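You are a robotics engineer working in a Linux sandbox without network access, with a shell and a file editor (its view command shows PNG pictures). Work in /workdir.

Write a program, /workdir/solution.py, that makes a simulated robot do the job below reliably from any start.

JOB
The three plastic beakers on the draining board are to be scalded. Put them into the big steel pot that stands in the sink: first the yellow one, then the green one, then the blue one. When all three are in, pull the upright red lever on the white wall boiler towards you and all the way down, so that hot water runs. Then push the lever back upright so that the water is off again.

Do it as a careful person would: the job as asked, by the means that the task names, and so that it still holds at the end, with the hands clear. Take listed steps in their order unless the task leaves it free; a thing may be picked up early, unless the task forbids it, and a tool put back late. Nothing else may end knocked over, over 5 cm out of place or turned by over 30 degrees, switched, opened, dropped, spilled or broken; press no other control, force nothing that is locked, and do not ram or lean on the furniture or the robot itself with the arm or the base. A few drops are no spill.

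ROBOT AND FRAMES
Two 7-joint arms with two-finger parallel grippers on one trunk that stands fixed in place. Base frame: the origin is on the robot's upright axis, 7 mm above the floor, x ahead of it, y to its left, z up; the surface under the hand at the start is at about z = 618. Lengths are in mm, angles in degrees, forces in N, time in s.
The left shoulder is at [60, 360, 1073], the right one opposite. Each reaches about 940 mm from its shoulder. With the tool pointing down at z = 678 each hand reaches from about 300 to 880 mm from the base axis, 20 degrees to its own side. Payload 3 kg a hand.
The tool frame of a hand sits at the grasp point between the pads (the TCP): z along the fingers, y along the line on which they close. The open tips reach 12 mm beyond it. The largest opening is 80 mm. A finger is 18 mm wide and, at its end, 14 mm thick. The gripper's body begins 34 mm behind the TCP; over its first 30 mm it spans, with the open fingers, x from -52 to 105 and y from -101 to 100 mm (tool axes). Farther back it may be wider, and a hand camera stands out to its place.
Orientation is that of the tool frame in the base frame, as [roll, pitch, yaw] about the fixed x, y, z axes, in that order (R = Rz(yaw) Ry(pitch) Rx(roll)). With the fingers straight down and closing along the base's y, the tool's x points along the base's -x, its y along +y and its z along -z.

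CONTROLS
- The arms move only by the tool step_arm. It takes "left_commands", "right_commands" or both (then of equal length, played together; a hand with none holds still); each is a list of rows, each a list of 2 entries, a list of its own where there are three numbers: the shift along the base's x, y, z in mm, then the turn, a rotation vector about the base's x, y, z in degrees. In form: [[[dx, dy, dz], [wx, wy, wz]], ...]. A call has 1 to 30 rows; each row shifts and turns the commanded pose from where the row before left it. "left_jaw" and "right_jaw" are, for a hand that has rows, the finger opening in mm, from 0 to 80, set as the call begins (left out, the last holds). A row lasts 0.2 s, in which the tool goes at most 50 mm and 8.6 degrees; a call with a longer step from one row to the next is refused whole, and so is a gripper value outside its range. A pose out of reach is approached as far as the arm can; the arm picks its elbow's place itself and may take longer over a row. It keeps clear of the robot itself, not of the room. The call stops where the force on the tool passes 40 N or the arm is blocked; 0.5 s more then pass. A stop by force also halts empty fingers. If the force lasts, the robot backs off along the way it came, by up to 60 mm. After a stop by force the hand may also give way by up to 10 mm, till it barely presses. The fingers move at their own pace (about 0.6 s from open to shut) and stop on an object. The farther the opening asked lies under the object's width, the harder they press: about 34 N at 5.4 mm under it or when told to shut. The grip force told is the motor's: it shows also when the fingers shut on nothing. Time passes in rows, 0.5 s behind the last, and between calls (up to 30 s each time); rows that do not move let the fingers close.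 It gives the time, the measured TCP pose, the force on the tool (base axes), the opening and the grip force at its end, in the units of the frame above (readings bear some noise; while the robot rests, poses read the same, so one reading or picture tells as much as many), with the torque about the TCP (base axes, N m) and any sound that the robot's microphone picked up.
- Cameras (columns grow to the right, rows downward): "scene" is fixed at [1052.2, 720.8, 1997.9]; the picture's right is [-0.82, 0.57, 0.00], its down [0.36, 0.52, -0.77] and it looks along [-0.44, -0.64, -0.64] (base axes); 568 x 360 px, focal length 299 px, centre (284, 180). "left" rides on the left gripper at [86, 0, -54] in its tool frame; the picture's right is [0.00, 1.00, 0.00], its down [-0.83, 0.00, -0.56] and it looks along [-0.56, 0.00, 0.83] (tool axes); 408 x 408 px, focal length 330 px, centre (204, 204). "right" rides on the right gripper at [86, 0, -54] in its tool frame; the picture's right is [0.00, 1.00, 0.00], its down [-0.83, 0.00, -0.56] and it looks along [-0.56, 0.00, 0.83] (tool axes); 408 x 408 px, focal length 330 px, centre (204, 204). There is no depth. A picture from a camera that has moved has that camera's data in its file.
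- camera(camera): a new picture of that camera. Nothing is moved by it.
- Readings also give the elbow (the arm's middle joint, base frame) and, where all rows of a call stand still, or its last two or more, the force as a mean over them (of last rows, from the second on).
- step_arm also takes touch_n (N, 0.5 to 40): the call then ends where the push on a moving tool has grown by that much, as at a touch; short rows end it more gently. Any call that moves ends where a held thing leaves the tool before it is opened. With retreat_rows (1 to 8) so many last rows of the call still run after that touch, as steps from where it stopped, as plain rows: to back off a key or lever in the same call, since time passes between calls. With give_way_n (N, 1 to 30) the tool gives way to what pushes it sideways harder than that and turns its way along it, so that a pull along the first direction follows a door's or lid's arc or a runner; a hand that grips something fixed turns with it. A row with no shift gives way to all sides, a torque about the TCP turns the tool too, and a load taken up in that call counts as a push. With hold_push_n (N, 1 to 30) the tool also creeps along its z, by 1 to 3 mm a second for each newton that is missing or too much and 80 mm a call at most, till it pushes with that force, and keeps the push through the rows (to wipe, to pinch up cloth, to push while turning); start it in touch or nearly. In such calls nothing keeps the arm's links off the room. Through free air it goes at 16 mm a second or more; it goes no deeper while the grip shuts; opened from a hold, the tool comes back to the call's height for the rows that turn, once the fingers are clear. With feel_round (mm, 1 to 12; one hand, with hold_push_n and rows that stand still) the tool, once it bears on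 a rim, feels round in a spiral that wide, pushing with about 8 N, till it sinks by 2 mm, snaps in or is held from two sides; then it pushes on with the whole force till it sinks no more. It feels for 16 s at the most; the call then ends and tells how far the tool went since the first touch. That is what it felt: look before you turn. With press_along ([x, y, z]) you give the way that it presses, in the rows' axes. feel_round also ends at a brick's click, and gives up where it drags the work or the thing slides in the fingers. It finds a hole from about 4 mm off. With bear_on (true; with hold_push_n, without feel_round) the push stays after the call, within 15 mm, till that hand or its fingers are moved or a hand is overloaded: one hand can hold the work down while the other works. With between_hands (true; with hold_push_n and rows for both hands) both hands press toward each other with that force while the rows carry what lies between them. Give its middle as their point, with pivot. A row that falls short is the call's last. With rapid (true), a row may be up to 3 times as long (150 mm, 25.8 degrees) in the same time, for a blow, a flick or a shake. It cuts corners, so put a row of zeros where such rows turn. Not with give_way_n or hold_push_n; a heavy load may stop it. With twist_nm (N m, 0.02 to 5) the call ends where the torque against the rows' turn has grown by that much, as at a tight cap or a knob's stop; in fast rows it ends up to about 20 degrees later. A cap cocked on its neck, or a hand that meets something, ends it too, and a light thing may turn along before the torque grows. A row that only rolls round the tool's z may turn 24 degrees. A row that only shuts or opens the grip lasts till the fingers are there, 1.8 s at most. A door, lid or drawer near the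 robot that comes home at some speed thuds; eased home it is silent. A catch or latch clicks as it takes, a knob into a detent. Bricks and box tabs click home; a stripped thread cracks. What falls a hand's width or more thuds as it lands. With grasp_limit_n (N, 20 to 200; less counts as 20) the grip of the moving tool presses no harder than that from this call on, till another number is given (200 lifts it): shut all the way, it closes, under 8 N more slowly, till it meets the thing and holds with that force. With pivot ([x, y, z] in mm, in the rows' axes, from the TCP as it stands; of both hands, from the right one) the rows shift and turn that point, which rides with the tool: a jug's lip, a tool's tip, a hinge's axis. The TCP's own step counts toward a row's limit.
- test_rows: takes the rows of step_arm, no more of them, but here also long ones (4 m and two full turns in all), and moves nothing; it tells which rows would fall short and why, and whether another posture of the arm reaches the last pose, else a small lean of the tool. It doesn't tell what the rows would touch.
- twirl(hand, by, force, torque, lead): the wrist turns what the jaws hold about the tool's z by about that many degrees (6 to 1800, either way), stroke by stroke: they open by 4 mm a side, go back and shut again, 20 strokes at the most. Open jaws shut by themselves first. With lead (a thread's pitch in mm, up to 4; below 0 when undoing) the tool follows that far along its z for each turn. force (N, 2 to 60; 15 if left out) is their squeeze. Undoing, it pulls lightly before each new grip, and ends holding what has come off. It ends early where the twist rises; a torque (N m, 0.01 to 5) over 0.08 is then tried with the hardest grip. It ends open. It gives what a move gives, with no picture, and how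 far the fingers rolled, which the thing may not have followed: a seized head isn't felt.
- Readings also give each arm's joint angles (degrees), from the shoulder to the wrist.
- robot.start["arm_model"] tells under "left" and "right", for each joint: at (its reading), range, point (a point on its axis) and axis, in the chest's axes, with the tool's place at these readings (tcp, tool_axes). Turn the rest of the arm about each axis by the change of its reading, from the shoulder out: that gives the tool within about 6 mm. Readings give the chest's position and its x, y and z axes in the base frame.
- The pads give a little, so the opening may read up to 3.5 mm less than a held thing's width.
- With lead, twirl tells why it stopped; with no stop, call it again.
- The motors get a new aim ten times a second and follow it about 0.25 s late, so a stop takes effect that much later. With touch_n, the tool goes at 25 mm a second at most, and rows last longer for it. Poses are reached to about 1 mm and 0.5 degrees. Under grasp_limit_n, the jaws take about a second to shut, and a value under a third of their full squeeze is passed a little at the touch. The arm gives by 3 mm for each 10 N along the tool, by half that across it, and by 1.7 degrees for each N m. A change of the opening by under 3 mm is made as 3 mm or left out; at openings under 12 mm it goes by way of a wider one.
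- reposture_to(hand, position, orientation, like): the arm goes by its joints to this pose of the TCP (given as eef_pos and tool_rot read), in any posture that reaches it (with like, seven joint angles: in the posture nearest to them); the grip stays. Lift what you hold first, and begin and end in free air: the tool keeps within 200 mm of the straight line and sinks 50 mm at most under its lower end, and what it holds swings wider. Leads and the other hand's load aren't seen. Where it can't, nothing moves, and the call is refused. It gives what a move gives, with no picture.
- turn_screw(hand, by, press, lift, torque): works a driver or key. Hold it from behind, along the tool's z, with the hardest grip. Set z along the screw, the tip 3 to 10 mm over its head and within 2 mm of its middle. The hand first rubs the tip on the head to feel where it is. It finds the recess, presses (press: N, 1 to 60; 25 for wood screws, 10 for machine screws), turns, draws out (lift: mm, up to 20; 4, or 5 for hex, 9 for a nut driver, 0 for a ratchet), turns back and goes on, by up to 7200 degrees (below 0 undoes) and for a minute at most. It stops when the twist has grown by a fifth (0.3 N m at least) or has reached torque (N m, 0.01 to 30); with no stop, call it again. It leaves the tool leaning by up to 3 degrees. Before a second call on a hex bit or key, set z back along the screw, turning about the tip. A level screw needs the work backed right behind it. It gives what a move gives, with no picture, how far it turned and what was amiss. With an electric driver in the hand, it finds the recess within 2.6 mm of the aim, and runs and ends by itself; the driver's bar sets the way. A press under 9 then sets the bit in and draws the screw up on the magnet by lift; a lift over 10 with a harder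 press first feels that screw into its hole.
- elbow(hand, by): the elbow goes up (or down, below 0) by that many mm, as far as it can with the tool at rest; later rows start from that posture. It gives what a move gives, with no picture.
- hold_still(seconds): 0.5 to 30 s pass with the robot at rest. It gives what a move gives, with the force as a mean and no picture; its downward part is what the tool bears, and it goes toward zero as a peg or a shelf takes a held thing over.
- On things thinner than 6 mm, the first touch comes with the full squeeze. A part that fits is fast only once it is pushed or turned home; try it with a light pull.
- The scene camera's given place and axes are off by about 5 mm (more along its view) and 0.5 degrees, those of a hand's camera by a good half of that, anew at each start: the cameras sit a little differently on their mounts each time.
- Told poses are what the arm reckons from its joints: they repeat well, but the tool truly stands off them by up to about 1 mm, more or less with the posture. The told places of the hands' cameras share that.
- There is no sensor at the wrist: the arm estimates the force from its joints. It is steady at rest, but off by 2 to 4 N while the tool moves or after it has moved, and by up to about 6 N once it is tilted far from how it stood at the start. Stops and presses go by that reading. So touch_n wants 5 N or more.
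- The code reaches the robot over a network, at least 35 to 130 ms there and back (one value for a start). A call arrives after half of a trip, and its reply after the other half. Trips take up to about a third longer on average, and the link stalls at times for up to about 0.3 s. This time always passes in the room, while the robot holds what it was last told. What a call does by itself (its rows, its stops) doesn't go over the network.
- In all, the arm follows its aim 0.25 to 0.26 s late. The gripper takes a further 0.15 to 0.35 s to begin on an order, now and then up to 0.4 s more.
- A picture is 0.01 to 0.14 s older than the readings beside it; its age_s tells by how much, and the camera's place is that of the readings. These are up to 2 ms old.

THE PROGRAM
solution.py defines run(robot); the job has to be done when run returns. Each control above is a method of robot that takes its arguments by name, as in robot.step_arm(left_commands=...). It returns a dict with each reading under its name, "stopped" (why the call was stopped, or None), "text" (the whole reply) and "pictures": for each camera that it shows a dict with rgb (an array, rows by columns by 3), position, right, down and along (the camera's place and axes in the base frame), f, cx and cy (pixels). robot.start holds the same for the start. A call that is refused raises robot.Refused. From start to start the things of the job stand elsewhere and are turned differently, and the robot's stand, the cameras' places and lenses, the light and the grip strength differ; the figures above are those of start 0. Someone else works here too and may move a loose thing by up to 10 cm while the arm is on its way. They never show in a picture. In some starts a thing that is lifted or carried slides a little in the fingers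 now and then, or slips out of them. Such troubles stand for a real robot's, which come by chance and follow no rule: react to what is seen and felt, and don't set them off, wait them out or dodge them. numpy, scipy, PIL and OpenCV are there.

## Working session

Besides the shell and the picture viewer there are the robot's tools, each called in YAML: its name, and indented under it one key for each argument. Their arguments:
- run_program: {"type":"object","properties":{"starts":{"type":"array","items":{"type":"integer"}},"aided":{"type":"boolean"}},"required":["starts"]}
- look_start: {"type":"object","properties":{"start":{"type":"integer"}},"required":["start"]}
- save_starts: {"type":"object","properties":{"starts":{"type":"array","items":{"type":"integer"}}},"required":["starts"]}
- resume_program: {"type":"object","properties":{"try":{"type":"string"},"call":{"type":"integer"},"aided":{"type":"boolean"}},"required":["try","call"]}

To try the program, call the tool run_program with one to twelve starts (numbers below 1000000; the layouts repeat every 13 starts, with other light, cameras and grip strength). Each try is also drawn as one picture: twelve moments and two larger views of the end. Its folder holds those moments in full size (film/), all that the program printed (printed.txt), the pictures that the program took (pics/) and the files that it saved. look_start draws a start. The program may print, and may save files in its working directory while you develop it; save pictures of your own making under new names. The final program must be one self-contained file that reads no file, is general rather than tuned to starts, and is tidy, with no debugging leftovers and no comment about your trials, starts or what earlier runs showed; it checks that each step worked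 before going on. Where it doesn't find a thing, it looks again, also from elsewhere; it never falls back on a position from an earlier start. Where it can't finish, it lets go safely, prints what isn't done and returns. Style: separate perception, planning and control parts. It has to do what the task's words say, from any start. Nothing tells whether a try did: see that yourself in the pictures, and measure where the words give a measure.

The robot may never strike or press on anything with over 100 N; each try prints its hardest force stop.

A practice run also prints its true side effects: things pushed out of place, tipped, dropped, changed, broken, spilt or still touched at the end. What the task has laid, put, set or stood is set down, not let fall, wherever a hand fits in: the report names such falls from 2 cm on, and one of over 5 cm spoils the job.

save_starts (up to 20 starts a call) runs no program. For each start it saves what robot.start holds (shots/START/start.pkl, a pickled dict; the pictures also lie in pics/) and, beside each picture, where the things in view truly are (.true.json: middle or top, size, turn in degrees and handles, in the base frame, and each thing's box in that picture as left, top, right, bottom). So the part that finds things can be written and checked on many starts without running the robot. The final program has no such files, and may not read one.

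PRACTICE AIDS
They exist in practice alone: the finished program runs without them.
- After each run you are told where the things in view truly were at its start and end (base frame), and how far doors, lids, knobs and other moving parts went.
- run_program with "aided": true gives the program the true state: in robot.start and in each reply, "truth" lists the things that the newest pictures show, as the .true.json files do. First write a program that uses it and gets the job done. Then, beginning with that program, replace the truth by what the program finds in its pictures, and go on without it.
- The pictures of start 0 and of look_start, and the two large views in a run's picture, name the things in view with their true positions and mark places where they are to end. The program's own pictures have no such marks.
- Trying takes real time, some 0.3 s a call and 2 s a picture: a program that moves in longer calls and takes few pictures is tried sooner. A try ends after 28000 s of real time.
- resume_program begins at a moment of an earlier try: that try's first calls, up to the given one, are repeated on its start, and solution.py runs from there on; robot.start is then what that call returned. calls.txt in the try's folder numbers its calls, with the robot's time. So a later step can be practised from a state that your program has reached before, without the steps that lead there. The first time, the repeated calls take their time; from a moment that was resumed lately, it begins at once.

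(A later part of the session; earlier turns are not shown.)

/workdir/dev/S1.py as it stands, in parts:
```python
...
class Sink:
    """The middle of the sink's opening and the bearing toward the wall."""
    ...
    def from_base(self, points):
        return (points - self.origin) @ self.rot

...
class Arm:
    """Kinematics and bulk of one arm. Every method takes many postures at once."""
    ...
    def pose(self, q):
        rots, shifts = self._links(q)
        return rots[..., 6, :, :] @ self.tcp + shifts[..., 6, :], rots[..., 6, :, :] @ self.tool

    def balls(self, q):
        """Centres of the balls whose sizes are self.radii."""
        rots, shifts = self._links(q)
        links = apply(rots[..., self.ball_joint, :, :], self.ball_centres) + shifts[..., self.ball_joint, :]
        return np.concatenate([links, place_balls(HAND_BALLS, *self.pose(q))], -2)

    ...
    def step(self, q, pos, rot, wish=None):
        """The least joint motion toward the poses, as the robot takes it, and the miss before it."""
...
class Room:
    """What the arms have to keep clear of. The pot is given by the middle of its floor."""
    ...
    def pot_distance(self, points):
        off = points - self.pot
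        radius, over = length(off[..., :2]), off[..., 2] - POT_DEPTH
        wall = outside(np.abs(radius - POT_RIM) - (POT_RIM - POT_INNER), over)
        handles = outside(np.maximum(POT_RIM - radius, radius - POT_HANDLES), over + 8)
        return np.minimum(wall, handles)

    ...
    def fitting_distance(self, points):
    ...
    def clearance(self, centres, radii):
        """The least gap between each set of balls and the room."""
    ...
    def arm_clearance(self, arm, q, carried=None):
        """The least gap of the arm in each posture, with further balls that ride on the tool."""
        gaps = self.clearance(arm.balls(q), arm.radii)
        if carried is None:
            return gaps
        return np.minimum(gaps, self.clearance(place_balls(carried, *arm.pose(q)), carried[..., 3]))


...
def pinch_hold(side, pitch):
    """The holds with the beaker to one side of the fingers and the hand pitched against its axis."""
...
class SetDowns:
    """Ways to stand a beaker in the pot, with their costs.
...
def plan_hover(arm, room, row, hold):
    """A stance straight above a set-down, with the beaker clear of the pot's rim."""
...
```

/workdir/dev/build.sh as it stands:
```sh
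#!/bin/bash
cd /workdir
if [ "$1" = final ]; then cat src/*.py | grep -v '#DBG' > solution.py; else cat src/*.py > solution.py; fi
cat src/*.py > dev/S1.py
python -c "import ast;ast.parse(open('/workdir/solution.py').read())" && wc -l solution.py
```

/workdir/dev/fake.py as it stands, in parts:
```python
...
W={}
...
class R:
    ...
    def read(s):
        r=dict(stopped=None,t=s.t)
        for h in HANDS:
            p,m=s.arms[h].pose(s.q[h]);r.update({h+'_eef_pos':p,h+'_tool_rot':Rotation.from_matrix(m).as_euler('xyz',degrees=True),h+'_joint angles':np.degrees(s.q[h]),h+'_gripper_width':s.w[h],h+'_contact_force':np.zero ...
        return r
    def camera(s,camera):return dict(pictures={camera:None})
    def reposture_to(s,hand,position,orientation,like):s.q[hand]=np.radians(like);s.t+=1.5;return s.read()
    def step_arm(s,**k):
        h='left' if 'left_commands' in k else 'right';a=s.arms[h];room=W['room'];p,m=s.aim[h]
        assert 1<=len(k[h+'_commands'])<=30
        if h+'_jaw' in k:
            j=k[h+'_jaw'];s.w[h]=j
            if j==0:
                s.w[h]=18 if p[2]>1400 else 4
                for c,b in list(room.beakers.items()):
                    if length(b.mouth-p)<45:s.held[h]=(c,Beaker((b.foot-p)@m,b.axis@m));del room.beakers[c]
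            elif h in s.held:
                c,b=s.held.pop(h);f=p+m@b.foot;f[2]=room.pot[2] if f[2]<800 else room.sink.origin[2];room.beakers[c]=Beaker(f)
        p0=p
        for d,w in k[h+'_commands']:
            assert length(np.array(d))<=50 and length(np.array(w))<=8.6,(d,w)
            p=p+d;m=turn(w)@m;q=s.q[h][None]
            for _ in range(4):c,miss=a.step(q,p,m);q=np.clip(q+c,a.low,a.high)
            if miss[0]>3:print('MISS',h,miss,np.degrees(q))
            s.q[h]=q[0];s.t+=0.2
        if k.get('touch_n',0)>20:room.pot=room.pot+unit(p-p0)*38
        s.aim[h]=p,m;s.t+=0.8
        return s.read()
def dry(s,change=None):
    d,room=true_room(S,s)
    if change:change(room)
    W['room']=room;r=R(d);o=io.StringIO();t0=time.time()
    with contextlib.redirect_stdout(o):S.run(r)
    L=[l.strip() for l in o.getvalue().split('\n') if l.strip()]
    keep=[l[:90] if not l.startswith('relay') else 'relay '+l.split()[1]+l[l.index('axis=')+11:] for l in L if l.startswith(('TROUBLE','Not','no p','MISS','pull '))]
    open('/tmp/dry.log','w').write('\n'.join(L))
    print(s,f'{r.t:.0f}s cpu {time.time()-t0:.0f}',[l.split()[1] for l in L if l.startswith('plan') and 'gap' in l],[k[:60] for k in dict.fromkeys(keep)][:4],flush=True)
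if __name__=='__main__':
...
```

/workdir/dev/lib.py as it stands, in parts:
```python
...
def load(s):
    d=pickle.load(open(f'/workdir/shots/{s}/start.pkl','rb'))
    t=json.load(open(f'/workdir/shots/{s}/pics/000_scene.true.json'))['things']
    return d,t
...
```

```bash
cd /workdir && grep -v '^$' runs/041_start913934/printed.txt | cut -c1-220; echo; grep -v '^$' runs/041_start214926/printed.txt | grep -A12 '^lever' | cut -c1-220
```

```text
first right [ 319.3 -835.8  636.4] Sink(origin=array([ 286.8, -913.3,  896.9]), heading=-40.89508243198895) {'yellow': array([ 297.8, -556.8,  896.9]), 'green': array([ 365.3, -447.4,  896.9]), 'blue': array([ 680.1, -14
   elbow [  9.4 -36.3   6.7 118.3   4.   97.7  -4.5] want [ 20.  -36.   -0.  118.5   0.   97.5   0.2] got [ 19.5 -35.9   0.2 118.4   0.2  97.5   0. ] [ 0.3  0.3 -0.5]
   elbow [ -5.3 -36.6  -9.2 118.2  -5.7  97.9   6.4] want [-20.  -35.9   0.  118.3  -0.1  97.5  -0.1] got [-20.  -35.9   0.1 118.2  -0.2  97.6  -0.1] [0.1 0.4 0.3]
   elbow [-38.8 -34.1 -31.1 141.2 -15.6  66.4 -28.5] want [-74.5 -28.8  -0.1 141.6   3.3  64.5 -44.5] got [-74.7 -28.9   0.1 141.8   3.4  64.4 -44.6] [-0.3  0.3 -0.4]
   pot [ 305.8 -825.   641.9]
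survey [ 305.8 -825.   641.9] Sink(origin=array([ 278.8, -896.2,  902.4]), heading=-39.782735812850305)
   elbow [-66.6 -77.1  13.2 155.5  14.2  97.1 -21.6] want [-39.2 -74.1   0.1 156.1  -0.3  94.   -0. ] got [-38.2 -74.   -0.5 156.1  -0.8  94.    0.8] [ 0.  -0.1 -0.2]
found yellow [ 279.8 -546.5  952.6] True
plan 0.5 [-59.3  12.6 126.3  -0.3   2.4  -1.7  -1.   16.4]
   elbow [-10.7 -44.9 -32.6 142.3 -26.9  79.1 -79.7] want [ -52.5  -36.9    0.2  143.8   -4.    72.1 -101.4] got [ -51.8  -36.8   -0.3  143.8   -4.3   72.  -101.2] [ 0.5  0.  -0.6]
   again [ 281.4 -548.7  952.6] shift [ 1.7 -2.3  0. ]
   paper 54.14 0
   elbow [ -34.   -30.1   -6.1  148.9    4.2   76.6 -140.1] want [ -40.4  -30.    -0.1  148.8    6.8   77.  -142.7] got [ -41.1  -30.     0.4  148.9    7.1   76.9 -142.9] [-0.1 -0.5  0. ]
   again [ 283.9 -549.3  952.6] shift [ 2.4 -0.6  0. ]
   lifted right 4.0 [-0.3 -0.6 -1.8] [ -41.9  -31.2    1.7  150.4    8.2   76.4 -143.6]
   held fit [ 5.3 -4.6 -2.5  2.6  1.5] 0.87
   hold [ 4.1 -1.8 -5.1] [-5.   2.4  2. ] 4.0
   hover pot [ 305.2 -827.6  641.9]
   plan 0.4 [-62.   13.9 127.9   0.2   0.7  -2.7  -1.   14.2] gap [15.7] [ -61.2   37.    -0.3  121.   -15.4   44.  -176.2]
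   stop: stopped in row 25 (right hand): the force on the tool changed by as mu [ 272.2 -794.7  733.3] [-0.1  0.5  0.5] 4.0
   stop: stopped in row 4 (right hand): the force on the tool changed by as muc [ 271.7 -795.8  733.6] [ 0.1  0.4 -0.6] 4.0
   down [ 0.2 -0.4  6.5] [ 0.1  0.4 -0.6] 4.0
   pot [ 305.2 -825.6  642.1]
   in pot {'yellow': (array([-63.7,  25. ,  -0.2]), True)}
   elbow [-34.5 -73.5   9.7 155.1   9.9  94.4 -14.2] want [-15.8 -72.    0.1 155.4  -0.3  92.9   0.5] got [-15.4 -71.9  -0.3 155.4  -0.4  93.    0.7] [-0.1 -0.3  0.2]
found green [ 346.2 -439.7  952.6] True
plan 0.2 [24.2 36.  -3.2  0.  -0.  -8.3 -1.   3. ]
   elbow [  2.7 -46.7 -26.6 145.2 -23.1  80.7 -61.9] want [-31.9 -41.2   0.2 146.4  -4.   75.2 -80.9] got [-32.2 -41.2   0.5 146.4  -3.7  75.2 -81.3] [ 0.3  0.  -0.2]
   again [ 346.9 -440.3  952.6] shift [ 0.7 -0.5  0. ]
   paper -0.48 0.82
   elbow [  -8.6  -21.3  -13.7  141.6   -3.9   63.8 -158.8] want [ -23.1  -20.6    0.   141.6    1.4   63.8 -163.3] got [ -21.2  -20.6   -1.8  141.6    0.8   63.8 -162.8] [ 0.1  0.1 -0.1]
   again [ 347.9 -439.2  952.6] shift [1.  1.1 0. ]
   paper -1.67 0.81
   unhooked True 2.2
   again [ 350.4 -441.   952.6] shift [ 2.4 -1.8  0. ]
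   elbow [ -27.5  -34.9   10.3  153.5    8.7   66.1 -103.3] want [-16.5 -34.3  -0.1 153.6   2.5  65.6 -97.8] got [-16.2 -34.4  -0.3 153.7   2.4  65.5 -97.7] [-0.1  0.3  0.3]
   again [ 348.1 -441.4  952.6] shift [-2.3 -0.4  0. ]
   lifted right 4.8 [ 0.5  1.5 -0.9] [-15.2 -35.1  -1.2 154.7   2.3  65.4 -97.4]
   held fit [0.5 0.6 0.8 1.4 0.4] 0.79
   hold [ 1.6 -1.8  1. ] [-0.5  1.4  0.2] 4.8
   hover pot [ 304.6 -826.7  642.1]
   plan 0.2 [23.6 37.1 -3.8 -0.  -0.  -8.3 -1.   2.5] gap [17.2] [-60.5  36.2   0.4 124.4  15.3  23.1 -70.6]
   stop: stopped in row 9 (right hand): the force on the tool changed by as muc [ 327.1 -822.1  730.5] [0.1 0.5 0.6] 4.8
   down [ 0.2 -0.6 -1.7] [0.1 0.5 0.6] 4.8
   pot [ 305.3 -825.8  642.4]
   in pot {'yellow': (array([-63.3,  24.8,  -0.5]), True), 'green': (array([26.6, 39.9, -0.5]), True)}
   elbow [ -4.   -7.7  21.8 112.7   3.1  70.5  -2.3] want [ 19.1  -7.1  -0.  112.6  -0.   70.5  -0. ] got [ 18.5  -7.2   0.5 112.7   0.   70.5  -0.1] [-0.4 -0.5  0.2]
found blue [ 677.  -150.   952.6] True
plan 0.1 [-15.7 -48.4 -64.1  -0.   -0.   -3.9   1.   10.1]
   again [ 677.3 -150.4  952.6] shift [ 0.3 -0.4  0. ]
   paper 39.48 0.2
   again [ 676.6 -147.9  952.6] shift [-0.7  2.5  0. ]
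   lifted right 2.8 [-0.2 -1.  -1.2] [ 27.2  20.4  -4.3  95.8 -10.2  59.9  48.3]
   held fit [ 0.4  1.1  1.8 -1.5 -0.6] 0.77
   hold [2.5 2.  1.3] [-0.4 -1.5  0.2] 2.8
   hover pot [ 305.1 -826.7  642.4]
   plan 0.1 [-17.2 -48.  -61.7   0.    0.   -3.2   1.    5.1] gap [15.2] [-61.4  38.3  -4.  125.3 -28.7   6.5  25.8]
   stop: stopped in row 23 (right hand): the arm was blocked; the commanded pos [ 317.2 -861.4  748.3] [-0.6 -2.4  1.3] 2.8
   down [ 0.1 -0.1 15.2] [-0.6 -2.4  1.3] 2.8
TROUBLE the blue beaker didn't come down to its place
   held fit [-0.9 -0.7  1.1  0.4  0.3] 0.76
   hold [-0.5 -0.4 -0.7] [ 0.9  0.4 -0.2] 2.8
   stop: stopped in row 7 (right hand): the force on the tool changed by as muc [ 690.6 -119.2  992.9] [-0.2 -0.5  3.2] 2.8
   down [ 0.4 -0.1  0.4] [-0.2 -0.5  3.2] 2.8
   elbow [ -4.4 -13.5 -54.6 125.2 -10.4  75.1   9.2] want [-62.1  -7.6  -0.  125.4  -0.1  74.2   0.4] got [-62.1  -7.7   0.1 125.6  -0.3  74.    0.6] [ 0.3  0.9 -0.4]
   pot [ 305.7 -825.6  642.5]
   in pot {'yellow': (array([-63.8,  24.5,  -0.6]), True), 'green': (array([26.5, 39.3, -0.6]), True)}
   elbow [-23.  -10.2  38.8 113.3   7.1  70.9  -5.4] want [ 18.8  -7.8   0.  113.3   0.1  70.6  -0.1] got [ 18.2  -7.8   0.6 113.4   0.2  70.5  -0.2] [ 0.2 -0.5 -0.2]
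found blue [ 677.8 -149.8  952.6] True
plan 0.1 [-16.1 -48.1 -64.5  -0.   -0.   -0.6   1.   10.1]
   again [ 677.5 -147.7  952.6] shift [-0.3  2.1  0. ]
   lifted right 3.4 [-0.1  0.6 -1.4] [ 22.1  20.5   1.4  95.5 -11.8  60.4  49. ]
   held fit [-0.4  0.1  1.3 -0.1 -0.5] 0.79
   hold [ 0.6 -0.3  0. ] [ 0.4 -0.1 -0.1] 3.4
   hover pot [ 305.4 -826.5  642.5]
   plan 0.1 [-15.4 -47.1 -62.1   0.   -0.1  -0.2   1.    2.9] gap [15.4] [-61.6  38.3  -2.9 125.6 -20.9   6.9  19. ]
   stop: stopped in row 7 (right hand): the force on the tool changed by as muc [ 318.7 -861.8  734.3] [-0.2 -1.2  0.8] 3.4
   down [-0.  -1.7  1.9] [-0.2 -1.2  0.8] 3.4
   stop: stopped in row 2 (right hand): the arm was blocked; the commanded pose [ 318.  -860.8  735.7] [-1.4 -2.2 -0.4] 15.4
   elbow [-32.9  -8.7 -28.1 125.5  -4.   74.1   3.4] want [-62.2  -7.6  -0.  125.5  -0.1  73.9   0.1] got [-60.9  -7.7  -1.3 125.7  -0.2  73.6   0.2] [-0.1 -0.1 -0.3]
   pot [ 305.3 -825.3  642.6]
   in pot {'yellow': (array([-63.3,  23.9,  -0.7]), True), 'green': (array([26.8, 39.1, -0.7]), True), 'blue': (array([-13.1, -51. ,  -0.7]), True)}
   pot [ 305.5 -825.5  642.7]
   in pot {'yellow': (array([-63.3,  24.5,  -0.8]), True), 'green': (array([26.5, 39.6, -0.8]), True), 'blue': (array([-13.4, -50.2,  -0.8]), True)}
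   elbow [-47.5 -24.5 -26.5  83.   33.5  92.9 -54.6] want [-92.8 -19.8  -0.3  81.1  51.8 103.2 -63.6] got [-96.1 -19.8   1.7  80.9  52.9 103.9 -64.1] [-0.1 -0.3  0.2]
   elbow [-110.1  -53.1   23.3  100.8   32.3   77.2   -8.9] want [-38.6 -40.3   0.7 101.5 -24.7  74.1  28.9] got [-38.5 -40.3   0.7 101.5 -24.5  74.2  28.8] [-0.2  0.1 -0.4]
lever Lever(pivot=array([ 341.5, -758.4, 1470.9]), heading=-39.782735812850305, angle=1.012936274003693, grip=56.0)
   elbow [-20.5 -50.3 -23.2 123.2 -17.7  26.6  -0.6] want [-59.  -43.9  -0.7 121.5  38.   31.6 -38.6] got [-56.8 -44.   -1.9 121.7  35.6  30.8 -37.3] [-0.4  0.2  0.1]
   lever 54.0 51.21 [ 4.1 -8.8  9.4] 17.8 []
   lever 67.5 60.92 [  8.2 -16.7  18.8] 17.8 []
   lever 6.0 10.43 [-9.3  6.3  0.4] 18.0 []
   lever -7.5 -0.44 [-16.3  12.1  -2.6] 17.8 []
   elbow [-43.3 -25.9 -28.8  83.7  32.   91.8 -53.7] want [-93.6 -19.9  -0.3  81.5  52.9 103.4 -63.9] got [-96.4 -20.1   1.4  81.7  53.9 104.  -64.3] [-0.3  0.5 -0.1]
   elbow [-110.4  -53.1   23.1  100.7   32.5   77.7   -9. ] want [-39.  -40.3   0.7 101.3 -24.3  74.3  28.7] got [-38.7 -40.4   0.6 101.4 -24.5  74.3  28.6] [-0.1  0.5  0.5]
lever Lever(pivot=array([ 341.7, -758.6, 1470.8]), heading=-39.782735812850305, angle=0.9405041137390089, grip=56.0)

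lever Lever(pivot=array([ 882.1, -255.3, 1456. ]), heading=4.243963043266359, angle=2.1909993389231377, grip=56.0)
   lever 54.0 49.11 [ 8.5 -2.2  9.3] 17.8 []
   lever 70.5 61.6 [12.5 -2.3 19.1] 17.8 []
   lever 6.0 8.53 [-14.1  -5.8  -1.3] 17.8 []
   stop: stopped in row 4 (right hand): the force on the tool passed its limit  [ 882.7 -255.2 1511.6] [-11.3  -4.8  -0.6] 17.8
   lever -4.5 -0.63 [-11.3  -4.8  -0.6] 17.8 []
lever Lever(pivot=array([ 881.9, -255.5, 1455.8]), heading=4.243963043266359, angle=2.0706676867984815, grip=56.0)
   elbow [  1.4 -37.5 -13.4 118.3  -7.9  98.2   9.3] want [-20.2 -35.9  -0.  118.4   0.3  97.4  -0.4] got [-20.3 -36.    0.1 118.5   0.2  97.4  -0.4] [-0.3  0.1  0.2]
```

```bash
cd /workdir && cut -c1-260 runs/041_start913934/calls.txt | grep -n -i -B2 -A2 blocked | head -60; ls runs/041_start913934 runs/041_start913934/film; python - <<'E'
import pickle
d=pickle.load(open('shots/0/start.pkl','rb'))
print(d['arm_model']['left']['range'], d['arm_model']['left']['at'])
E
```

```text
runs/041_start913934:
calls.txt
film
film.png
pics
printed.txt
solution.py
v01.pkl
v02.pkl
v03.pkl
v04.pkl
v05.pkl
v06.pkl
v07.pkl
v08.pkl
v09.pkl
v10.pkl
v11.pkl
v12.pkl
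v13.pkl
v14.pkl
v15.pkl
v16.pkl
v17.pkl
v18.pkl
v19.pkl
v20.pkl
v21.pkl
v22.pkl
v23.pkl
v24.pkl
v25.pkl
v26.pkl
v27.pkl
v28.pkl
v29.pkl

runs/041_start913934/film:
00_0s.png
01_25s.png
02_47s.png
03_80s.png
04_103s.png
05_127s.png
06_152s.png
07_182s.png
08_219s.png
09_278s.png
10_328s.png
11_369s.png
[[-164.0, 164.0], [-99.0, 99.0], [-164.0, 164.0], [6.0, 174.0], [-164.0, 164.0], [-33.0, 179.0], [-209.0, 119.0]] [1.74, -5.76, -1.6, 90.47, -0.16, 95.28, 0.12]
```

```bash
cd /workdir && python - <<'E'
import sys;sys.path.insert(0,'dev')
from lib import *;from S1 import *
import pickle
d=pickle.load(open('shots/0/start.pkl','rb'))
a=Arm(d,'right')
sink=Sink(np.array([ 278.8, -896.2,  902.4]),-39.78)
room=Room(sink,np.array([305.1,-826.7,642.4]))
q=np.radians([-61.4,38.3,-4,125.3,-28.7,6.5,25.8])
B=a.balls(q)
for b,r in list(zip(B,a.radii))[:16]:
    print(sink.from_base(b),r,(room.fitting_distance(b[None])-r).round(),(room.pot_distance(b[None])-r).round())
print(a.pose(q))
E
grep -n . runs/041_start913934/calls.txt | sed -n 85,135p | cut -c1-200
```

```text
[-511.2  271.9  170.5] 62.0 [185.] [366.]
[-438.4  243.1  269.7] 62.0 [221.] [377.]
[-374.7  217.8  356.5] 62.0 [286.] [414.]
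[-294.2  120.8  369.9] 58.0 [215.] [396.]
[-248.2  220.5  365.1] 58.0 [184.] [391.]
[-182.4  127.6  324.7] 58.0 [160.] [334.]
[-168.   118.2  267.3] 57.0 [159.] [276.]
[-156.7  144.   208.5] 52.0 [175.] [223.]
[-148.6  186.2  156.7] 36.0 [133.] [190.]
[-139.5  189.7  116.6] 33.0 [98.] [153.]
[-130.1  186.4   77.8] 33.0 [67.] [113.]
[-121.7  181.    44.2] 38.0 [43.] [73.]
[-111.4  161.9    8.2] 51.0 [36.] [23.]
[-109.2  122.6   15.1] 51.0 [76.] [34.]
[-106.8   78.3   23. ] 50.0 [94.] [48.]
[ -23.   -33.9 -116.7] 7.0 [142.] [15.]
(array([ 316.6, -861.8,  733.4]), array([[-0.5,  0.9, -0. ],
       [ 0.9,  0.5, -0.2],
       [-0.2, -0.1, -1. ]]))
85:85 181.9 s step_arm
86:86 181.9 s camera
87:87 183.8 s step_arm
88:88 184.6 s step_arm
89:89 187.9 s step_arm
90:90 189.3 s step_arm
91:91 190.2 s step_arm
92:92 191.8 s step_arm
93:93 195.8 s step_arm
94:94 199.6 s step_arm
95:95 199.7 s camera
96:96 201.4 s step_arm
97:97 204.8 s step_arm
98:98 209.9 s step_arm
99:99 214.7 s step_arm
100:100 218.6 s step_arm
101:101 222.4 s step_arm
102:102 222.4 s camera
103:103 224.1 s step_arm
104:104 225.4 s step_arm
105:105 227.0 s step_arm
106:106 228.9 s step_arm
107:107 230.2 s step_arm
108:108 231.8 s step_arm
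109:109 233.5 s step_arm
110:110 239.1 s step_arm
111:111 241.6 s reposture_to
112:112 241.6 s camera
113:113 247.3 s step_arm
114:114 249.2 s reposture_to
115:115 249.3 s camera
116:116 254.2 s step_arm
117:117 254.3 s camera
118:118 255.9 s step_arm
119:119 256.6 s step_arm
120:120 260.0 s step_arm
121:121 261.5 s step_arm
122:122 262.5 s step_arm
123:123 264.0 s step_arm
124:124 268.1 s step_arm
125:125 272.6 s step_arm
126:126 272.7 s camera
127:127 274.5 s step_arm
128:128 277.8 s step_arm
129:129 283.2 s step_arm
130:130 285.0 s step_arm
131:131 286.4 s step_arm
132:132 287.3 s step_arm
133:133 289.0 s step_arm
134:134 291.7 s step_arm
135:135 293.3 s reposture_to
```

View /workdir/runs/041_start913934/film.png

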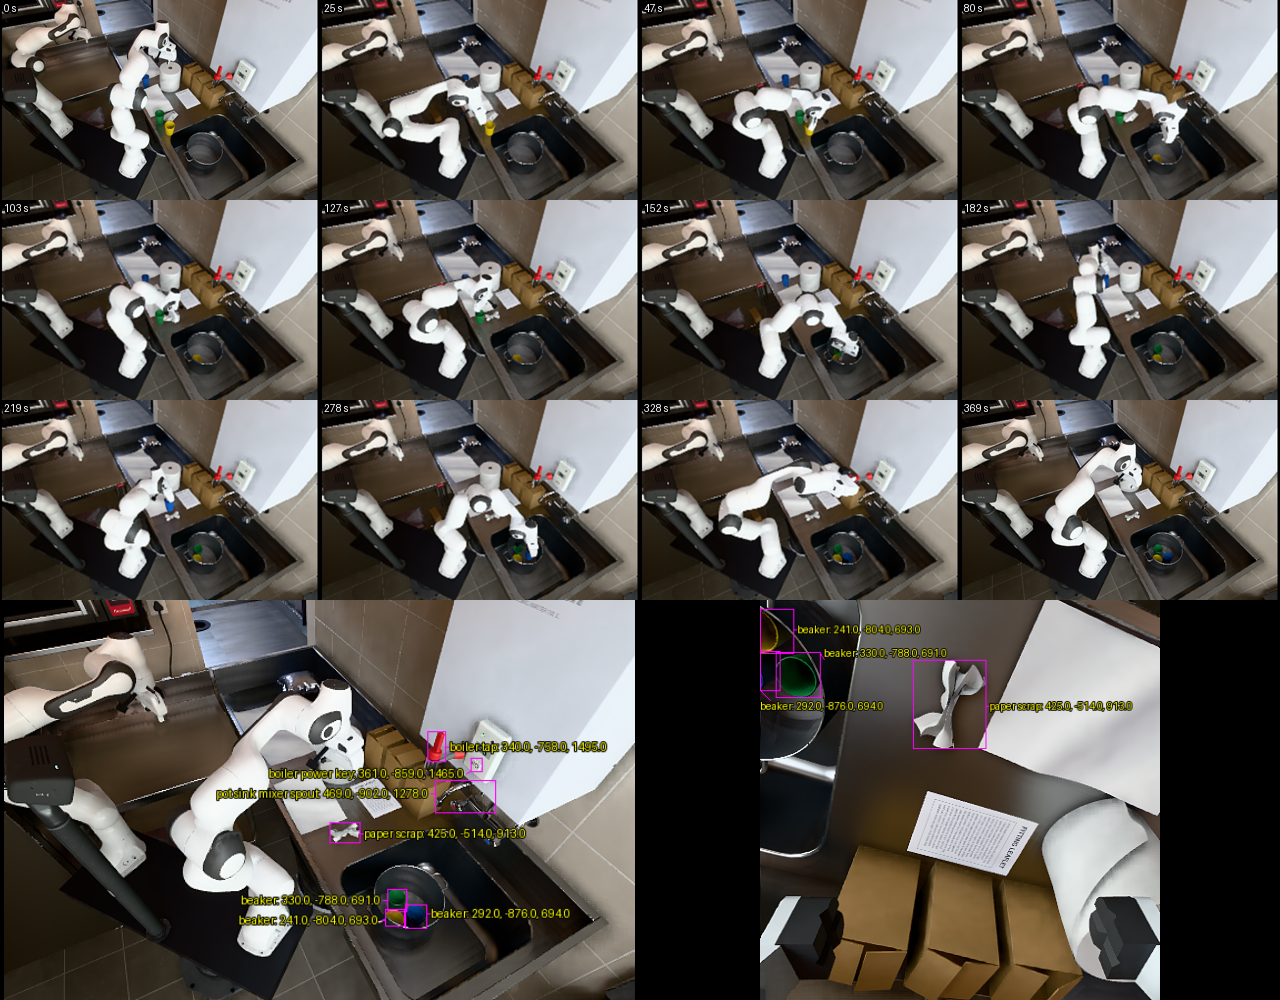

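```bash
cd /workdir && cat > solution.py <<'E'
import numpy as np
def run(robot):
    print(robot.start["text"])
    r=robot.camera(camera="scene")
    for i in range(3):
        r=robot.step_arm(right_commands=[[[0,0,-2],[0,0,0]]]*2,touch_n=7)
        print(r["stopped"],r["right_eef_pos"],r["right_joint angles"],r["right_contact_force"])
E
```

```text
(no output)
```

resume_program:
  try: "041_start913934"
  call: 98

```text
start 913934: the program ran to its end; ended at 213 s after 4 calls; force stops 0; side effects: juice beaker is still touched; picture: runs/042_start913934/film.png
truly, at the start (base frame, mm): beaker middle [283.0, -548.0, 953.0], turned -40.0 degrees; stock pot top [303.0, -832.0, 642.0], turned -40.0 degrees; beaker middle [348.0, -440.0, 953.0], turned -40.0 degrees; beaker middle [679.0, -149.0, 953.0], turned -157.0 degrees; boiler tap middle [340.0, -758.0, 1495.0], turned to 0.0 degrees (shut 0.0, open 60.0); wiper paper roll middle [762.0, -358.0, 1005.0], turned -40.0 degrees; torn paper towel middle [527.0, -309.0, 910.0], its own corners [[345.0, -361.0, 911.0], [503.0, -498.0, 905.0], [706.0, -259.0, 931.0], [550.0, -121.0, 905.0]], 100% lying open; carton flap middle [860.0, -554.0, 1084.0], turned to 10.0 degrees (shut 0.0, open 170.0); carton flap middle [899.0, -501.0, 1093.0], turned to 28.0 degrees (shut 0.0, open 170.0); carton flap middle [807.0, -625.0, 1087.0], turned to 6.0 degrees (shut 0.0, open 170.0); carton flap middle [764.0, -671.0, 1092.0], turned to 16.0 degrees (shut 0.0, open 170.0); paper scrap middle [419.0, -497.0, 916.0], its own corners [[458.0, -557.0, 918.0], [481.0, -517.0, 922.0], [375.0, -447.0, 914.0], [375.0, -483.0, 903.0]], 48% lying open
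truly, at the end (base frame, mm): beaker middle [241.0, -804.0, 693.0], turned -22.0 degrees; stock pot top [303.0, -832.0, 642.0], turned -40.0 degrees; beaker middle [330.0, -788.0, 691.0], turned -123.0 degrees; beaker middle [287.0, -880.0, 703.0], turned 154.0 degrees; boiler tap middle [340.0, -758.0, 1495.0], turned to 0.0 degrees (shut 0.0, open 60.0); stock pot middle [305.0, -829.0, 737.0], turned -40.0 degrees; paper scrap middle [425.0, -514.0, 913.0], its own corners [[429.0, -572.0, 906.0], [483.0, -530.0, 926.0], [404.0, -457.0, 919.0], [386.0, -484.0, 903.0]], 26% lying open; pot sink cold tap middle [426.0, -1004.0, 1144.0], turned to 0.0 degrees (shut 0.0, open 120.0)
truly, parts that move: boiler tap turns from 0 (shut) to 60 (open) degrees: 0 at the start, 0 to 0 on the way, 0 at the end; carton flap turns from 0 (shut) to 170 (open) degrees: 10 at the start, 10 to 10 on the way, 10 at the end; carton flap turns from 0 (shut) to 170 (open) degrees: 28 at the start, 28 to 28 on the way, 28 at the end; carton flap turns from 0 (shut) to 170 (open) degrees: 6 at the start, 6 to 6 on the way, 6 at the end; carton flap turns from 0 (shut) to 170 (open) degrees: 16 at the start, 16 to 16 on the way, 16 at the end; boiler power key slides from 0 (shut) to 2 (open) mm: -0 at the start, -0 to -0 on the way, -0 at the end; pot sink mixer spout turns from -80 (shut) to 80 (open) degrees: -18 at the start, -18 to -18 on the way, -18 at the end; pot sink hot tap turns from 0 (shut) to 120 (open) degrees: 0 at the start, 0 to 0 on the way, 0 at the end
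t: 209.9
left_eef_pos: [378.1, 244.2, 1302.4]
left_tool_rot: [-179.8, 0.0, 160.3]
left_contact_force: [0.2, -0.4, -1.1]
left_wrist_torque: [-0.1, 0.01, -0.1]
left_gripper_width: 80.0
left_grip_force: 0.1
left_joint angles: [19.4, -36.0, 0.3, 118.4, 0.4, 97.6, 0.0]
left_elbow: [-52.1, 399.0, 1377.0]
right_eef_pos: [317.0, -861.5, 748.4]
right_tool_rot: [-173.7, 10.5, 118.9]
right_contact_force: [-0.6, -2.4, 1.3]
right_wrist_torque: [0.23, -0.17, 0.05]
right_gripper_width: 2.8
right_grip_force: 36.9
right_joint angles: [-31.7, 40.8, -23.9, 124.8, 42.1, 10.5, -28.3]
right_elbow: [266.9, -527.0, 1263.1]
right joints allow a turn about the tool's z of: [160.0, -260.0]
the right forearm leant on something, up to 10 N
chest position: [-0.1, 0.0, 1073.0]
chest axes: [[1.0, 0.0, 0.0001], [0.0, 1.0, 0.0], [-0.0001, 0.0, 1.0]]
stops so far: 1
stopped in row 23 (right hand): the arm was blocked; the commanded pose is now the measured one
None [316.1, -862.8, 746.3] [-32.2, 41.1, -23.5, 124.5, 42.3, 10.2, -28.5] [1.1, 0.4, 0.9]
stopped in row 2 (right hand): the arm was blocked; the commanded pose is now the measured one [315.5, -863.3, 745.0] [-32.5, 41.2, -23.2, 124.5, 42.5, 10.0, -28.6] [0.1, 0.1, 1.2]
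None [314.9, -865.0, 742.6] [-33.1, 41.7, -22.8, 124.0, 42.7, 9.7, -28.8] [-0.9, 1.1, 0.0]
```

```bash
cd /workdir && dev/build.sh && cat > /tmp/a.py <<'E'
import sys;sys.path.insert(0,'dev')
from lib import *;from S1 import *
import pickle
d=pickle.load(open('shots/0/start.pkl','rb'))
a=Arm(d,'right')
sink=Sink(np.array([ 278.8, -896.2,  902.4]),-39.78)
room=Room(sink,np.array([305.1,-826.7,642.4]))
q=np.radians([-31.7, 40.8, -23.9, 124.8, 42.1, 10.5, -28.3])
B=a.balls(q)
for b,r in list(zip(B,a.radii))[:16]:
    print(sink.from_base(b),r,(room.fitting_distance(b[None])-r).round(),(room.pot_distance(b[None])-r).round())
row=np.array([-17.2,-48.,-61.7,0,0,-3.2,1,5.1]);hold=pinch_hold(1,10.1)
h=plan_hover(a,room,row,hold);dn=SetDowns(a,room,row[None],hold)
q=h.q[None]
print(np.degrees(dn.q))
for z in np.linspace(h.pos[2],dn.pos[0,2],20):
    for _ in range(3):q=q+a.step(q,np.r_[h.pos[:2],z],h.rot)[0]
    print(round(z),np.degrees(q[0]),room.arm_clearance(a,q))
E
python /tmp/a.py; cat dev/lib.py; time python dev/fake.py 0
```

```text
1894 solution.py
[-511.2  271.9  170.5] 62.0 [185.] [366.]
[-429.5  283.5  266.2] 62.0 [214.] [380.]
[-357.9  293.7  349.9] 62.0 [278.] [418.]
[-255.2  223.8  375. ] 58.0 [185.] [402.]
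[-235.9  328.1  345.9] 58.0 [231.] [390.]
[-150.2  246.9  319.9] 58.0 [151.] [337.]
[-135.8  228.8  264.6] 57.0 [142.] [279.]
[-95.7 234.6 213.5] 52.0 [139.] [231.]
[-46.3 252.9 171.6] 36.0 [136.] [207.]
[-29.  247.2 134.6] 33.0 [102.] [172.]
[-17.1 237.   97.7] 33.0 [65.] [134.]
[ -8.7 226.5  65.4] 38.0 [31.] [96.]
[ -9.1 206.1  28.6] 51.0 [1.] [43.]
[-39.9 180.6  28.9] 51.0 [23.] [45.]
[-74.6 151.9  29.3] 50.0 [51.] [49.]
[ -22.8  -33.3 -101.9] 7.0 [157.] [15.]
[[-61.4  38.3  -3.4 126.1 -20.6   5.8  18.2]]
1037 [-61.8  -0.1  -0.2 126.9  -6.5  43.2   4.1] [41.9]
1021 [-61.9   1.2  -0.2 128.   -6.8  40.9   4.4] [42.3]
1005 [-61.9   2.5  -0.2 128.9  -7.1  38.7   4.7] [42.6]
988 [-61.9   4.   -0.3 129.7  -7.4  36.4   5.1] [41.2]
972 [-61.9   5.5  -0.4 130.4  -7.8  34.2   5.5] [42.2]
956 [-61.9   7.2  -0.4 131.   -8.2  31.9   5.9] [45.6]
940 [-61.9   9.   -0.6 131.4  -8.6  29.7   6.4] [51.2]
924 [-61.9  10.8  -0.7 131.8  -9.1  27.6   6.9] [58.7]
908 [-61.8  12.7  -0.9 132.   -9.7  25.4   7.4] [67.7]
892 [-61.7  14.8  -1.2 132.1 -10.2  23.3   8. ] [78.]
876 [-61.5  16.9  -1.5 132.  -10.7  21.3   8.5] [70.7]
860 [-61.3  19.   -1.8 131.9 -11.3  19.2   9.1] [56.6]
844 [-61.   21.3  -2.2 131.6 -11.8  17.3   9.7] [42.8]
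828 [-60.7  23.6  -2.6 131.3 -12.3  15.4  10.3] [30.2]
812 [-60.4  25.9  -3.1 130.8 -12.7  13.5  10.8] [21.2]
796 [-60.   28.3  -3.5 130.1 -13.   11.7  11.3] [15.8]
780 [-59.6  30.7  -4.  129.4 -13.3  10.   11.7] [13.9]
764 [-59.3  33.2  -4.4 128.6 -13.4   8.3  12.1] [13.9]
748 [-59.   35.7  -4.7 127.6 -13.6   6.8  12.5] [13.9]
732 [-58.6  38.3  -5.1 126.6 -13.6   5.3  12.8] [13.9]
import json,pickle,numpy as np,cv2
from PIL import Image
def load(s):
    d=pickle.load(open(f'/workdir/shots/{s}/start.pkl','rb'))
    t=json.load(open(f'/workdir/shots/{s}/pics/000_scene.true.json'))['things']
    return d,t
REF={'stock pot':(0,0,0),'boiler tap':(-19.6,80.5,828.6),'wiper paper roll':(41.7,658.8,363),'pot sink mixer spout':(250.3,29,519.7)}
def frame(t):
    A=[];B=[]
    for x in t:
        if x['name'] in REF: A.append(REF[x['name']]);B.append(x.get('pivot',x.get('centre',x.get('top'))))
    b=[x['centre'] for x in t if x['name']=='beaker']
    if len(b)>=2 and abs(np.linalg.norm(np.subtract(b[0],b[1]))-126.5)<3:
        A+=[(-199.6,203.3,310.7),(-220,328,310.8)];B+=b[:2]
    A=np.array(A,float);B=np.array(B,float);a=A-A.mean(0);b=B-B.mean(0)
    yaw=np.arctan2((a[:,0]*b[:,1]-a[:,1]*b[:,0]).sum(),(a[:,:2]*b[:,:2]).sum())
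    c,s=np.cos(yaw),np.sin(yaw);R=np.array([[c,-s,0],[s,c,0],[0,0,1]])
    return B.mean(0)-R@A.mean(0),R,yaw
def proj(p,P):
    P=np.atleast_2d(P)-np.array(p['position'])
    z=P@np.array(p['along'])
    return np.stack([p['cx']+p['f']*(P@np.array(p['right']))/z,p['cy']+p['f']*(P@np.array(p['down']))/z],-1)
def ray(p,u,v):
    d=np.array(p['along'])+(u-p['cx'])/p['f']*np.array(p['right'])+(v-p['cy'])/p['f']*np.array(p['down'])
    return d/np.linalg.norm(d)
def onz(p,u,v,z):
    d=ray(p,u,v);o=np.array(p['position']);return o+d*(z-o[2])/d[2]
def tri(obs):
    A=np.zeros((3,3));b=np.zeros(3)
    for o,d in obs:
        M=np.eye(3)-np.outer(d,d);A+=M;b+=M@o
    return np.linalg.solve(A,b)
def loadpic(path):
    p=json.load(open(path[:-4]+'.json'));p={k:(np.array(v) if isinstance(v,list) else v) for k,v in p.items()}
    p['rgb']=np.array(Image.open(path).convert('RGB'));return p
def ortho(p,o,ex,ey,xr,yr,res=1.0):
    xs=np.arange(xr[0],xr[1],res);ys=np.arange(yr[0],yr[1],res)
    X,Y=np.meshgrid(xs,ys);P=o+X[...,None]*ex+Y[...,None]*ey
    uv=proj(p,P.reshape(-1,3)).reshape(*X.shape,2).astype(np.float32)-0.5
    return cv2.remap(p['rgb'],uv[...,0],uv[...,1],cv2.INTER_CUBIC)
def grid(p,o,ex,ey,xr,yr,res,step,gain=1):
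    im=ortho(p,np.array(o,float),np.array(ex,float),np.array(ey,float),xr,yr,res)
    im=np.ascontiguousarray((255*np.clip(im/255.,0,1)**(1/gain)).astype(np.uint8));ov=im.copy()
    for k in range(int(np.ceil(xr[0]/step))*step,xr[1],step):
        x=int((k-xr[0])/res);cv2.line(ov,(x,0),(x,9999),(0,255,0) if k else (255,0,0),1)
    for k in range(int(np.ceil(yr[0]/step))*step,yr[1],step):
        y=int((k-yr[0])/res);cv2.line(ov,(0,y),(9999,y),(0,255,0) if k else (255,0,0),1)
    im=cv2.addWeighted(im,.65,ov,.35,0)
    for k in range(int(np.ceil(xr[0]/step))*step,xr[1],step): cv2.putText(im,str(k),(int((k-xr[0])/res)-8,10),0,.35,(255,0,255))
    for k in range(int(np.ceil(yr[0]/step))*step,yr[1],step): cv2.putText(im,str(k),(0,int((k-yr[0])/res)+4),0,.35,(255,0,255))
    return im
STANDS=[11,51,14,8,15,24,3,16,5,9,4,0,6,84,12,1,10,23,2,82,26,27]
def true_room(S,s):
    d,t=load(s);o,R,yaw=frame(t)
    sink=S.Sink(o+R@[18.5,-66.5,260.4],np.degrees(yaw))
    bs=[x for x in t if x['name']=='beaker']
    room=S.Room(sink,o+R@[-2,4.5,0],{c:S.Beaker(np.array([*b['centre'][:2],sink.origin[2]])) for c,b in zip(S.ORDER,bs)})
    return d,room
0 330s cpu 14 ['0.5', '0.3', '0.1'] []
real	0m14.098s
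user	0m14.042s
sys	0m0.260s
```

```bash
cd /workdir && cat > solution.py <<'E'
import numpy as np
def run(robot):
    r=robot.start
    print(r["right_eef_pos"],r["right_joint angles"])
    while r["right_eef_pos"][2]>775:
        r=robot.step_arm(right_commands=[[[0,0,-10],[0,0,0]]]*2)
        print(r["stopped"],r["right_eef_pos"],r["right_joint angles"])
E
```

```text
(no output)
```

resume_program:
  try: "041_start913934"
  call: 96

```text
start 913934: the program ran to its end; ended at 215 s after 14 calls; force stops 0; side effects: juice beaker is still touched; picture: runs/043_start913934/film.png
truly, at the start (base frame, mm): beaker middle [283.0, -548.0, 953.0], turned -40.0 degrees; stock pot top [303.0, -832.0, 642.0], turned -40.0 degrees; beaker middle [348.0, -440.0, 953.0], turned -40.0 degrees; beaker middle [679.0, -149.0, 953.0], turned -157.0 degrees; boiler tap middle [340.0, -758.0, 1495.0], turned to 0.0 degrees (shut 0.0, open 60.0); wiper paper roll middle [762.0, -358.0, 1005.0], turned -40.0 degrees; torn paper towel middle [527.0, -309.0, 910.0], its own corners [[345.0, -361.0, 911.0], [503.0, -498.0, 905.0], [706.0, -259.0, 931.0], [550.0, -121.0, 905.0]], 100% lying open; carton flap middle [860.0, -554.0, 1084.0], turned to 10.0 degrees (shut 0.0, open 170.0); carton flap middle [899.0, -501.0, 1093.0], turned to 28.0 degrees (shut 0.0, open 170.0); carton flap middle [807.0, -625.0, 1087.0], turned to 6.0 degrees (shut 0.0, open 170.0); carton flap middle [764.0, -671.0, 1092.0], turned to 16.0 degrees (shut 0.0, open 170.0); paper scrap middle [419.0, -497.0, 916.0], its own corners [[458.0, -557.0, 918.0], [481.0, -517.0, 922.0], [375.0, -447.0, 914.0], [375.0, -483.0, 903.0]], 48% lying open
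truly, at the end (base frame, mm): beaker middle [241.0, -804.0, 693.0], turned -22.0 degrees; stock pot top [303.0, -832.0, 642.0], turned -40.0 degrees; beaker middle [330.0, -788.0, 691.0], turned -123.0 degrees; beaker middle [289.0, -875.0, 717.0], turned 154.0 degrees; boiler tap middle [340.0, -758.0, 1495.0], turned to 0.0 degrees (shut 0.0, open 60.0); stock pot middle [305.0, -829.0, 737.0], turned -40.0 degrees; paper scrap middle [425.0, -514.0, 913.0], its own corners [[429.0, -572.0, 906.0], [483.0, -530.0, 926.0], [404.0, -457.0, 919.0], [386.0, -484.0, 903.0]], 26% lying open; pot sink cold tap middle [426.0, -1004.0, 1144.0], turned to 0.0 degrees (shut 0.0, open 120.0); pot sink hot tap middle [529.0, -882.0, 1144.0], turned to 0.0 degrees (shut 0.0, open 120.0)
truly, parts that move: boiler tap turns from 0 (shut) to 60 (open) degrees: 0 at the start, 0 to 0 on the way, 0 at the end; carton flap turns from 0 (shut) to 170 (open) degrees: 10 at the start, 10 to 10 on the way, 10 at the end; carton flap turns from 0 (shut) to 170 (open) degrees: 28 at the start, 28 to 28 on the way, 28 at the end; carton flap turns from 0 (shut) to 170 (open) degrees: 6 at the start, 6 to 6 on the way, 6 at the end; carton flap turns from 0 (shut) to 170 (open) degrees: 16 at the start, 16 to 16 on the way, 16 at the end; boiler power key slides from 0 (shut) to 2 (open) mm: -0 at the start, -0 to -0 on the way, -0 at the end; pot sink mixer spout turns from -80 (shut) to 80 (open) degrees: -18 at the start, -18 to -18 on the way, -18 at the end; pot sink hot tap turns from 0 (shut) to 120 (open) degrees: 0 at the start, 0 to 0 on the way, 0 at the end
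[317.2, -860.8, 1036.7] [5.7, 0.3, -67.3, 126.7, -8.8, 43.3, 6.3]
None [317.4, -860.7, 1016.7] [4.6, 4.2, -66.7, 128.1, -3.8, 40.1, 3.2]
None [317.6, -860.4, 996.9] [4.9, 8.6, -67.1, 129.2, 2.5, 37.2, -1.1]
None [317.1, -860.6, 976.6] [1.6, 12.0, -63.6, 130.0, 7.4, 34.6, -4.3]
None [316.6, -860.9, 956.3] [-1.7, 14.9, -60.0, 130.7, 11.7, 32.1, -7.1]
None [317.4, -860.6, 935.7] [-5.0, 17.6, -56.2, 131.1, 15.7, 29.8, -9.7]
None [317.0, -860.7, 917.1] [-8.1, 20.0, -52.6, 131.2, 19.2, 27.6, -11.9]
None [317.0, -860.4, 897.2] [-11.1, 22.3, -48.9, 131.3, 22.5, 25.4, -14.0]
None [316.8, -860.5, 876.4] [-14.3, 24.8, -45.1, 131.0, 25.7, 23.2, -16.1]
None [317.2, -860.3, 856.4] [-17.3, 27.2, -41.4, 130.6, 28.6, 21.1, -18.1]
None [316.9, -860.7, 836.7] [-20.3, 29.5, -37.8, 129.9, 31.3, 19.1, -19.9]
None [317.4, -860.1, 816.1] [-23.1, 32.0, -34.3, 129.2, 33.7, 17.1, -21.5]
None [317.3, -860.7, 796.9] [-25.1, 34.7, -31.7, 127.9, 37.2, 15.4, -24.1]
None [316.8, -860.7, 776.8] [-27.8, 37.2, -28.5, 126.8, 39.1, 13.5, -25.5]
None [317.8, -860.1, 756.4] [-30.2, 39.7, -25.5, 125.5, 40.8, 11.6, -26.7]
```

```bash
cd /workdir && python - <<'E'
import re
p='dev/fake.py';s=open(p).read()
s=s.replace("s.q[h]=q[0];s.t+=0.2","s.q[h]=q[0];s.t+=0.2;s.gap(h,q[0])")
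s=s.replace("    def reposture_to(s,hand,position,orientation,like):s.q[hand]=np.radians(like);s.t+=1.5;return s.read()",
"""    least=(1e9,);n=0
    def gap(s,h,q,how=''):
        a=s.arms[h];g=replace(W['room'],beakers={},mind_tap=True).clearance(a.balls(q)[:15],a.radii[:15]);s.least=min(s.least,(round(float(g)),how,round(s.t),np.degrees(q).round().astype(int).tolist()))
    def reposture_to(s,hand,position,orientation,like):
        for u in np.linspace(0,1,8):s.gap(hand,s.q[hand]*(1-u)+u*np.radians(like),'rep')
        s.q[hand]=np.radians(like);s.t+=1.5;s.n+=1;return s.read()""")
s=s.replace("[:4],flush=True)","[:4],r.n,r.least,flush=True)")
open(p,'w').write(s)
E
dev/build.sh; (python dev/fake.py 11 51 14 8 15 24 3 16 5 9 4 > /tmp/f1.txt &  python dev/fake.py 0 6 84 12 1 10 23 2 82 26 27 > /tmp/f2.txt; wait); cat /tmp/f1.txt /tmp/f2.txt
```

```text
1894 solution.py
11 318s cpu 17 ['0.4', '0.4', '0.2'] [] 23 (21, '', 148, [-72, 33, 10, 140, 25, -1, -98])
51 309s cpu 16 ['0.4', '0.3', '0.1'] [] 17 (11, '', 51, [-47, 39, -14, 119, -1, 35, -192])
14 346s cpu 19 ['0.5', '0.2', '0.1'] [] 22 (22, '', 235, [-18, 39, -10, 128, 17, 3, -13])
8 299s cpu 16 ['0.4', '0.2', '0.1'] [] 16 (22, '', 190, [-58, 40, -8, 124, -26, 11, 58])
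15 297s cpu 15 ['0.5', '0.2', '0.1'] [] 15 (23, '', 190, [-52, 51, -1, 102, -2, 16, 30])
24 334s cpu 16 ['0.4', '0.2', '0.1'] [] 15 (11, '', 50, [-8, 65, -3, 72, -18, 35, 48])
3 410s cpu 19 ['0.5', '0.3', '0.2'] [] 24 (30, '', 196, [24, 70, 0, 59, -6, 46, 87])
16 338s cpu 16 ['0.5', '0.4', '0.1'] [] 17 (19, '', 51, [-4, 74, -2, 53, -12, 48, 34])
5 331s cpu 18 ['0.4', '0.3', '0.1'] [] 17 (19, '', 50, [-4, 69, -2, 62, -13, 44, 49])
9 352s cpu 18 ['0.4', '0.3', '0.1'] [] 19 (17, '', 156, [3, 67, -2, 67, -15, 41, 45])
4 332s cpu 18 ['0.4', '0.2', '0.1'] [] 16 (20, '', 228, [2, 61, -2, 81, -9, 30, 68])
0 330s cpu 15 ['0.5', '0.3', '0.1'] [] 16 (31, '', 51, [1, 72, -1, 58, -6, 47, 0])
6 377s cpu 17 ['0.5', '0.2', '0.1'] [] 21 (15, '', 66, [18, 64, -2, 73, -15, 38, 93])
84 334s cpu 16 ['1.0', '0.5', '0.3'] [] 14 (11, '', 49, [2, 82, 1, 43, 23, 39, -73])
12 351s cpu 16 ['0.4', '0.3', '0.1'] [] 16 (21, '', 249, [5, 63, -1, 76, -4, 30, 39])
1 354s cpu 16 ['0.5', '0.4', '0.1'] [] 18 (13, '', 158, [14, 74, -2, 53, -11, 44, 24])
10 336s cpu 16 ['0.7', '0.4', '0.2'] [] 16 (14, '', 51, [2, 77, 0, 51, -4, 38, -22])
23 358s cpu 22 ['0.9', '0.4', '0.2'] ['pull 0 0.24 [  0.   0. -57.]', 'MISS right [4.9] [[ 9.3 47.8 -7.4 25.8 -0.2 14.6  5.7]]', 'MISS right [4.3] [[ 9.6 46.4 -7.7 28.4 -0.1 13.4  5.7]]', 'MISS right [6.2] [[ 9.6 46.7 -7.7 28.  -0.  13.6  5.6]]'] 15 (10, '', 80, [3, 82, 0, 44, 21, 38, -73])
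2 361s cpu 18 ['1.8', '1.0', '0.5'] ['MISS right [6.] [[14.2 42.6 -9.4 28.6 -0.4 27.2  6.8]]', 'MISS right [6.1] [[14.2 42.6 -9.5 28.6 -0.3 27.2  6.8]]', 'MISS right [6.1] [[14.3 42.6 -9.6 28.7 -0.1 27.2  6.7]]'] 18 (6, '', 51, [5, 84, 0, 40, -1, 37, -19])
82 329s cpu 34 ['12.2', '5.1', '1.2'] ['pull 32 1.69 [  0.   0. -57.]'] 12 (1, '', 161, [7, 86, 8, 34, 14, 39, -40])
26 305s cpu 17 ['1.0', '0.6', '0.3'] [] 15 (11, '', 51, [-5, 78, 0, 49, 4, 36, -42])
27 333s cpu 22 ['0.7', '0.5', '0.2'] ['pull 28 1.99 [  0.   0. -57.]'] 13 (11, '', 160, [5, 75, -5, 50, -1, 61, -189])
```

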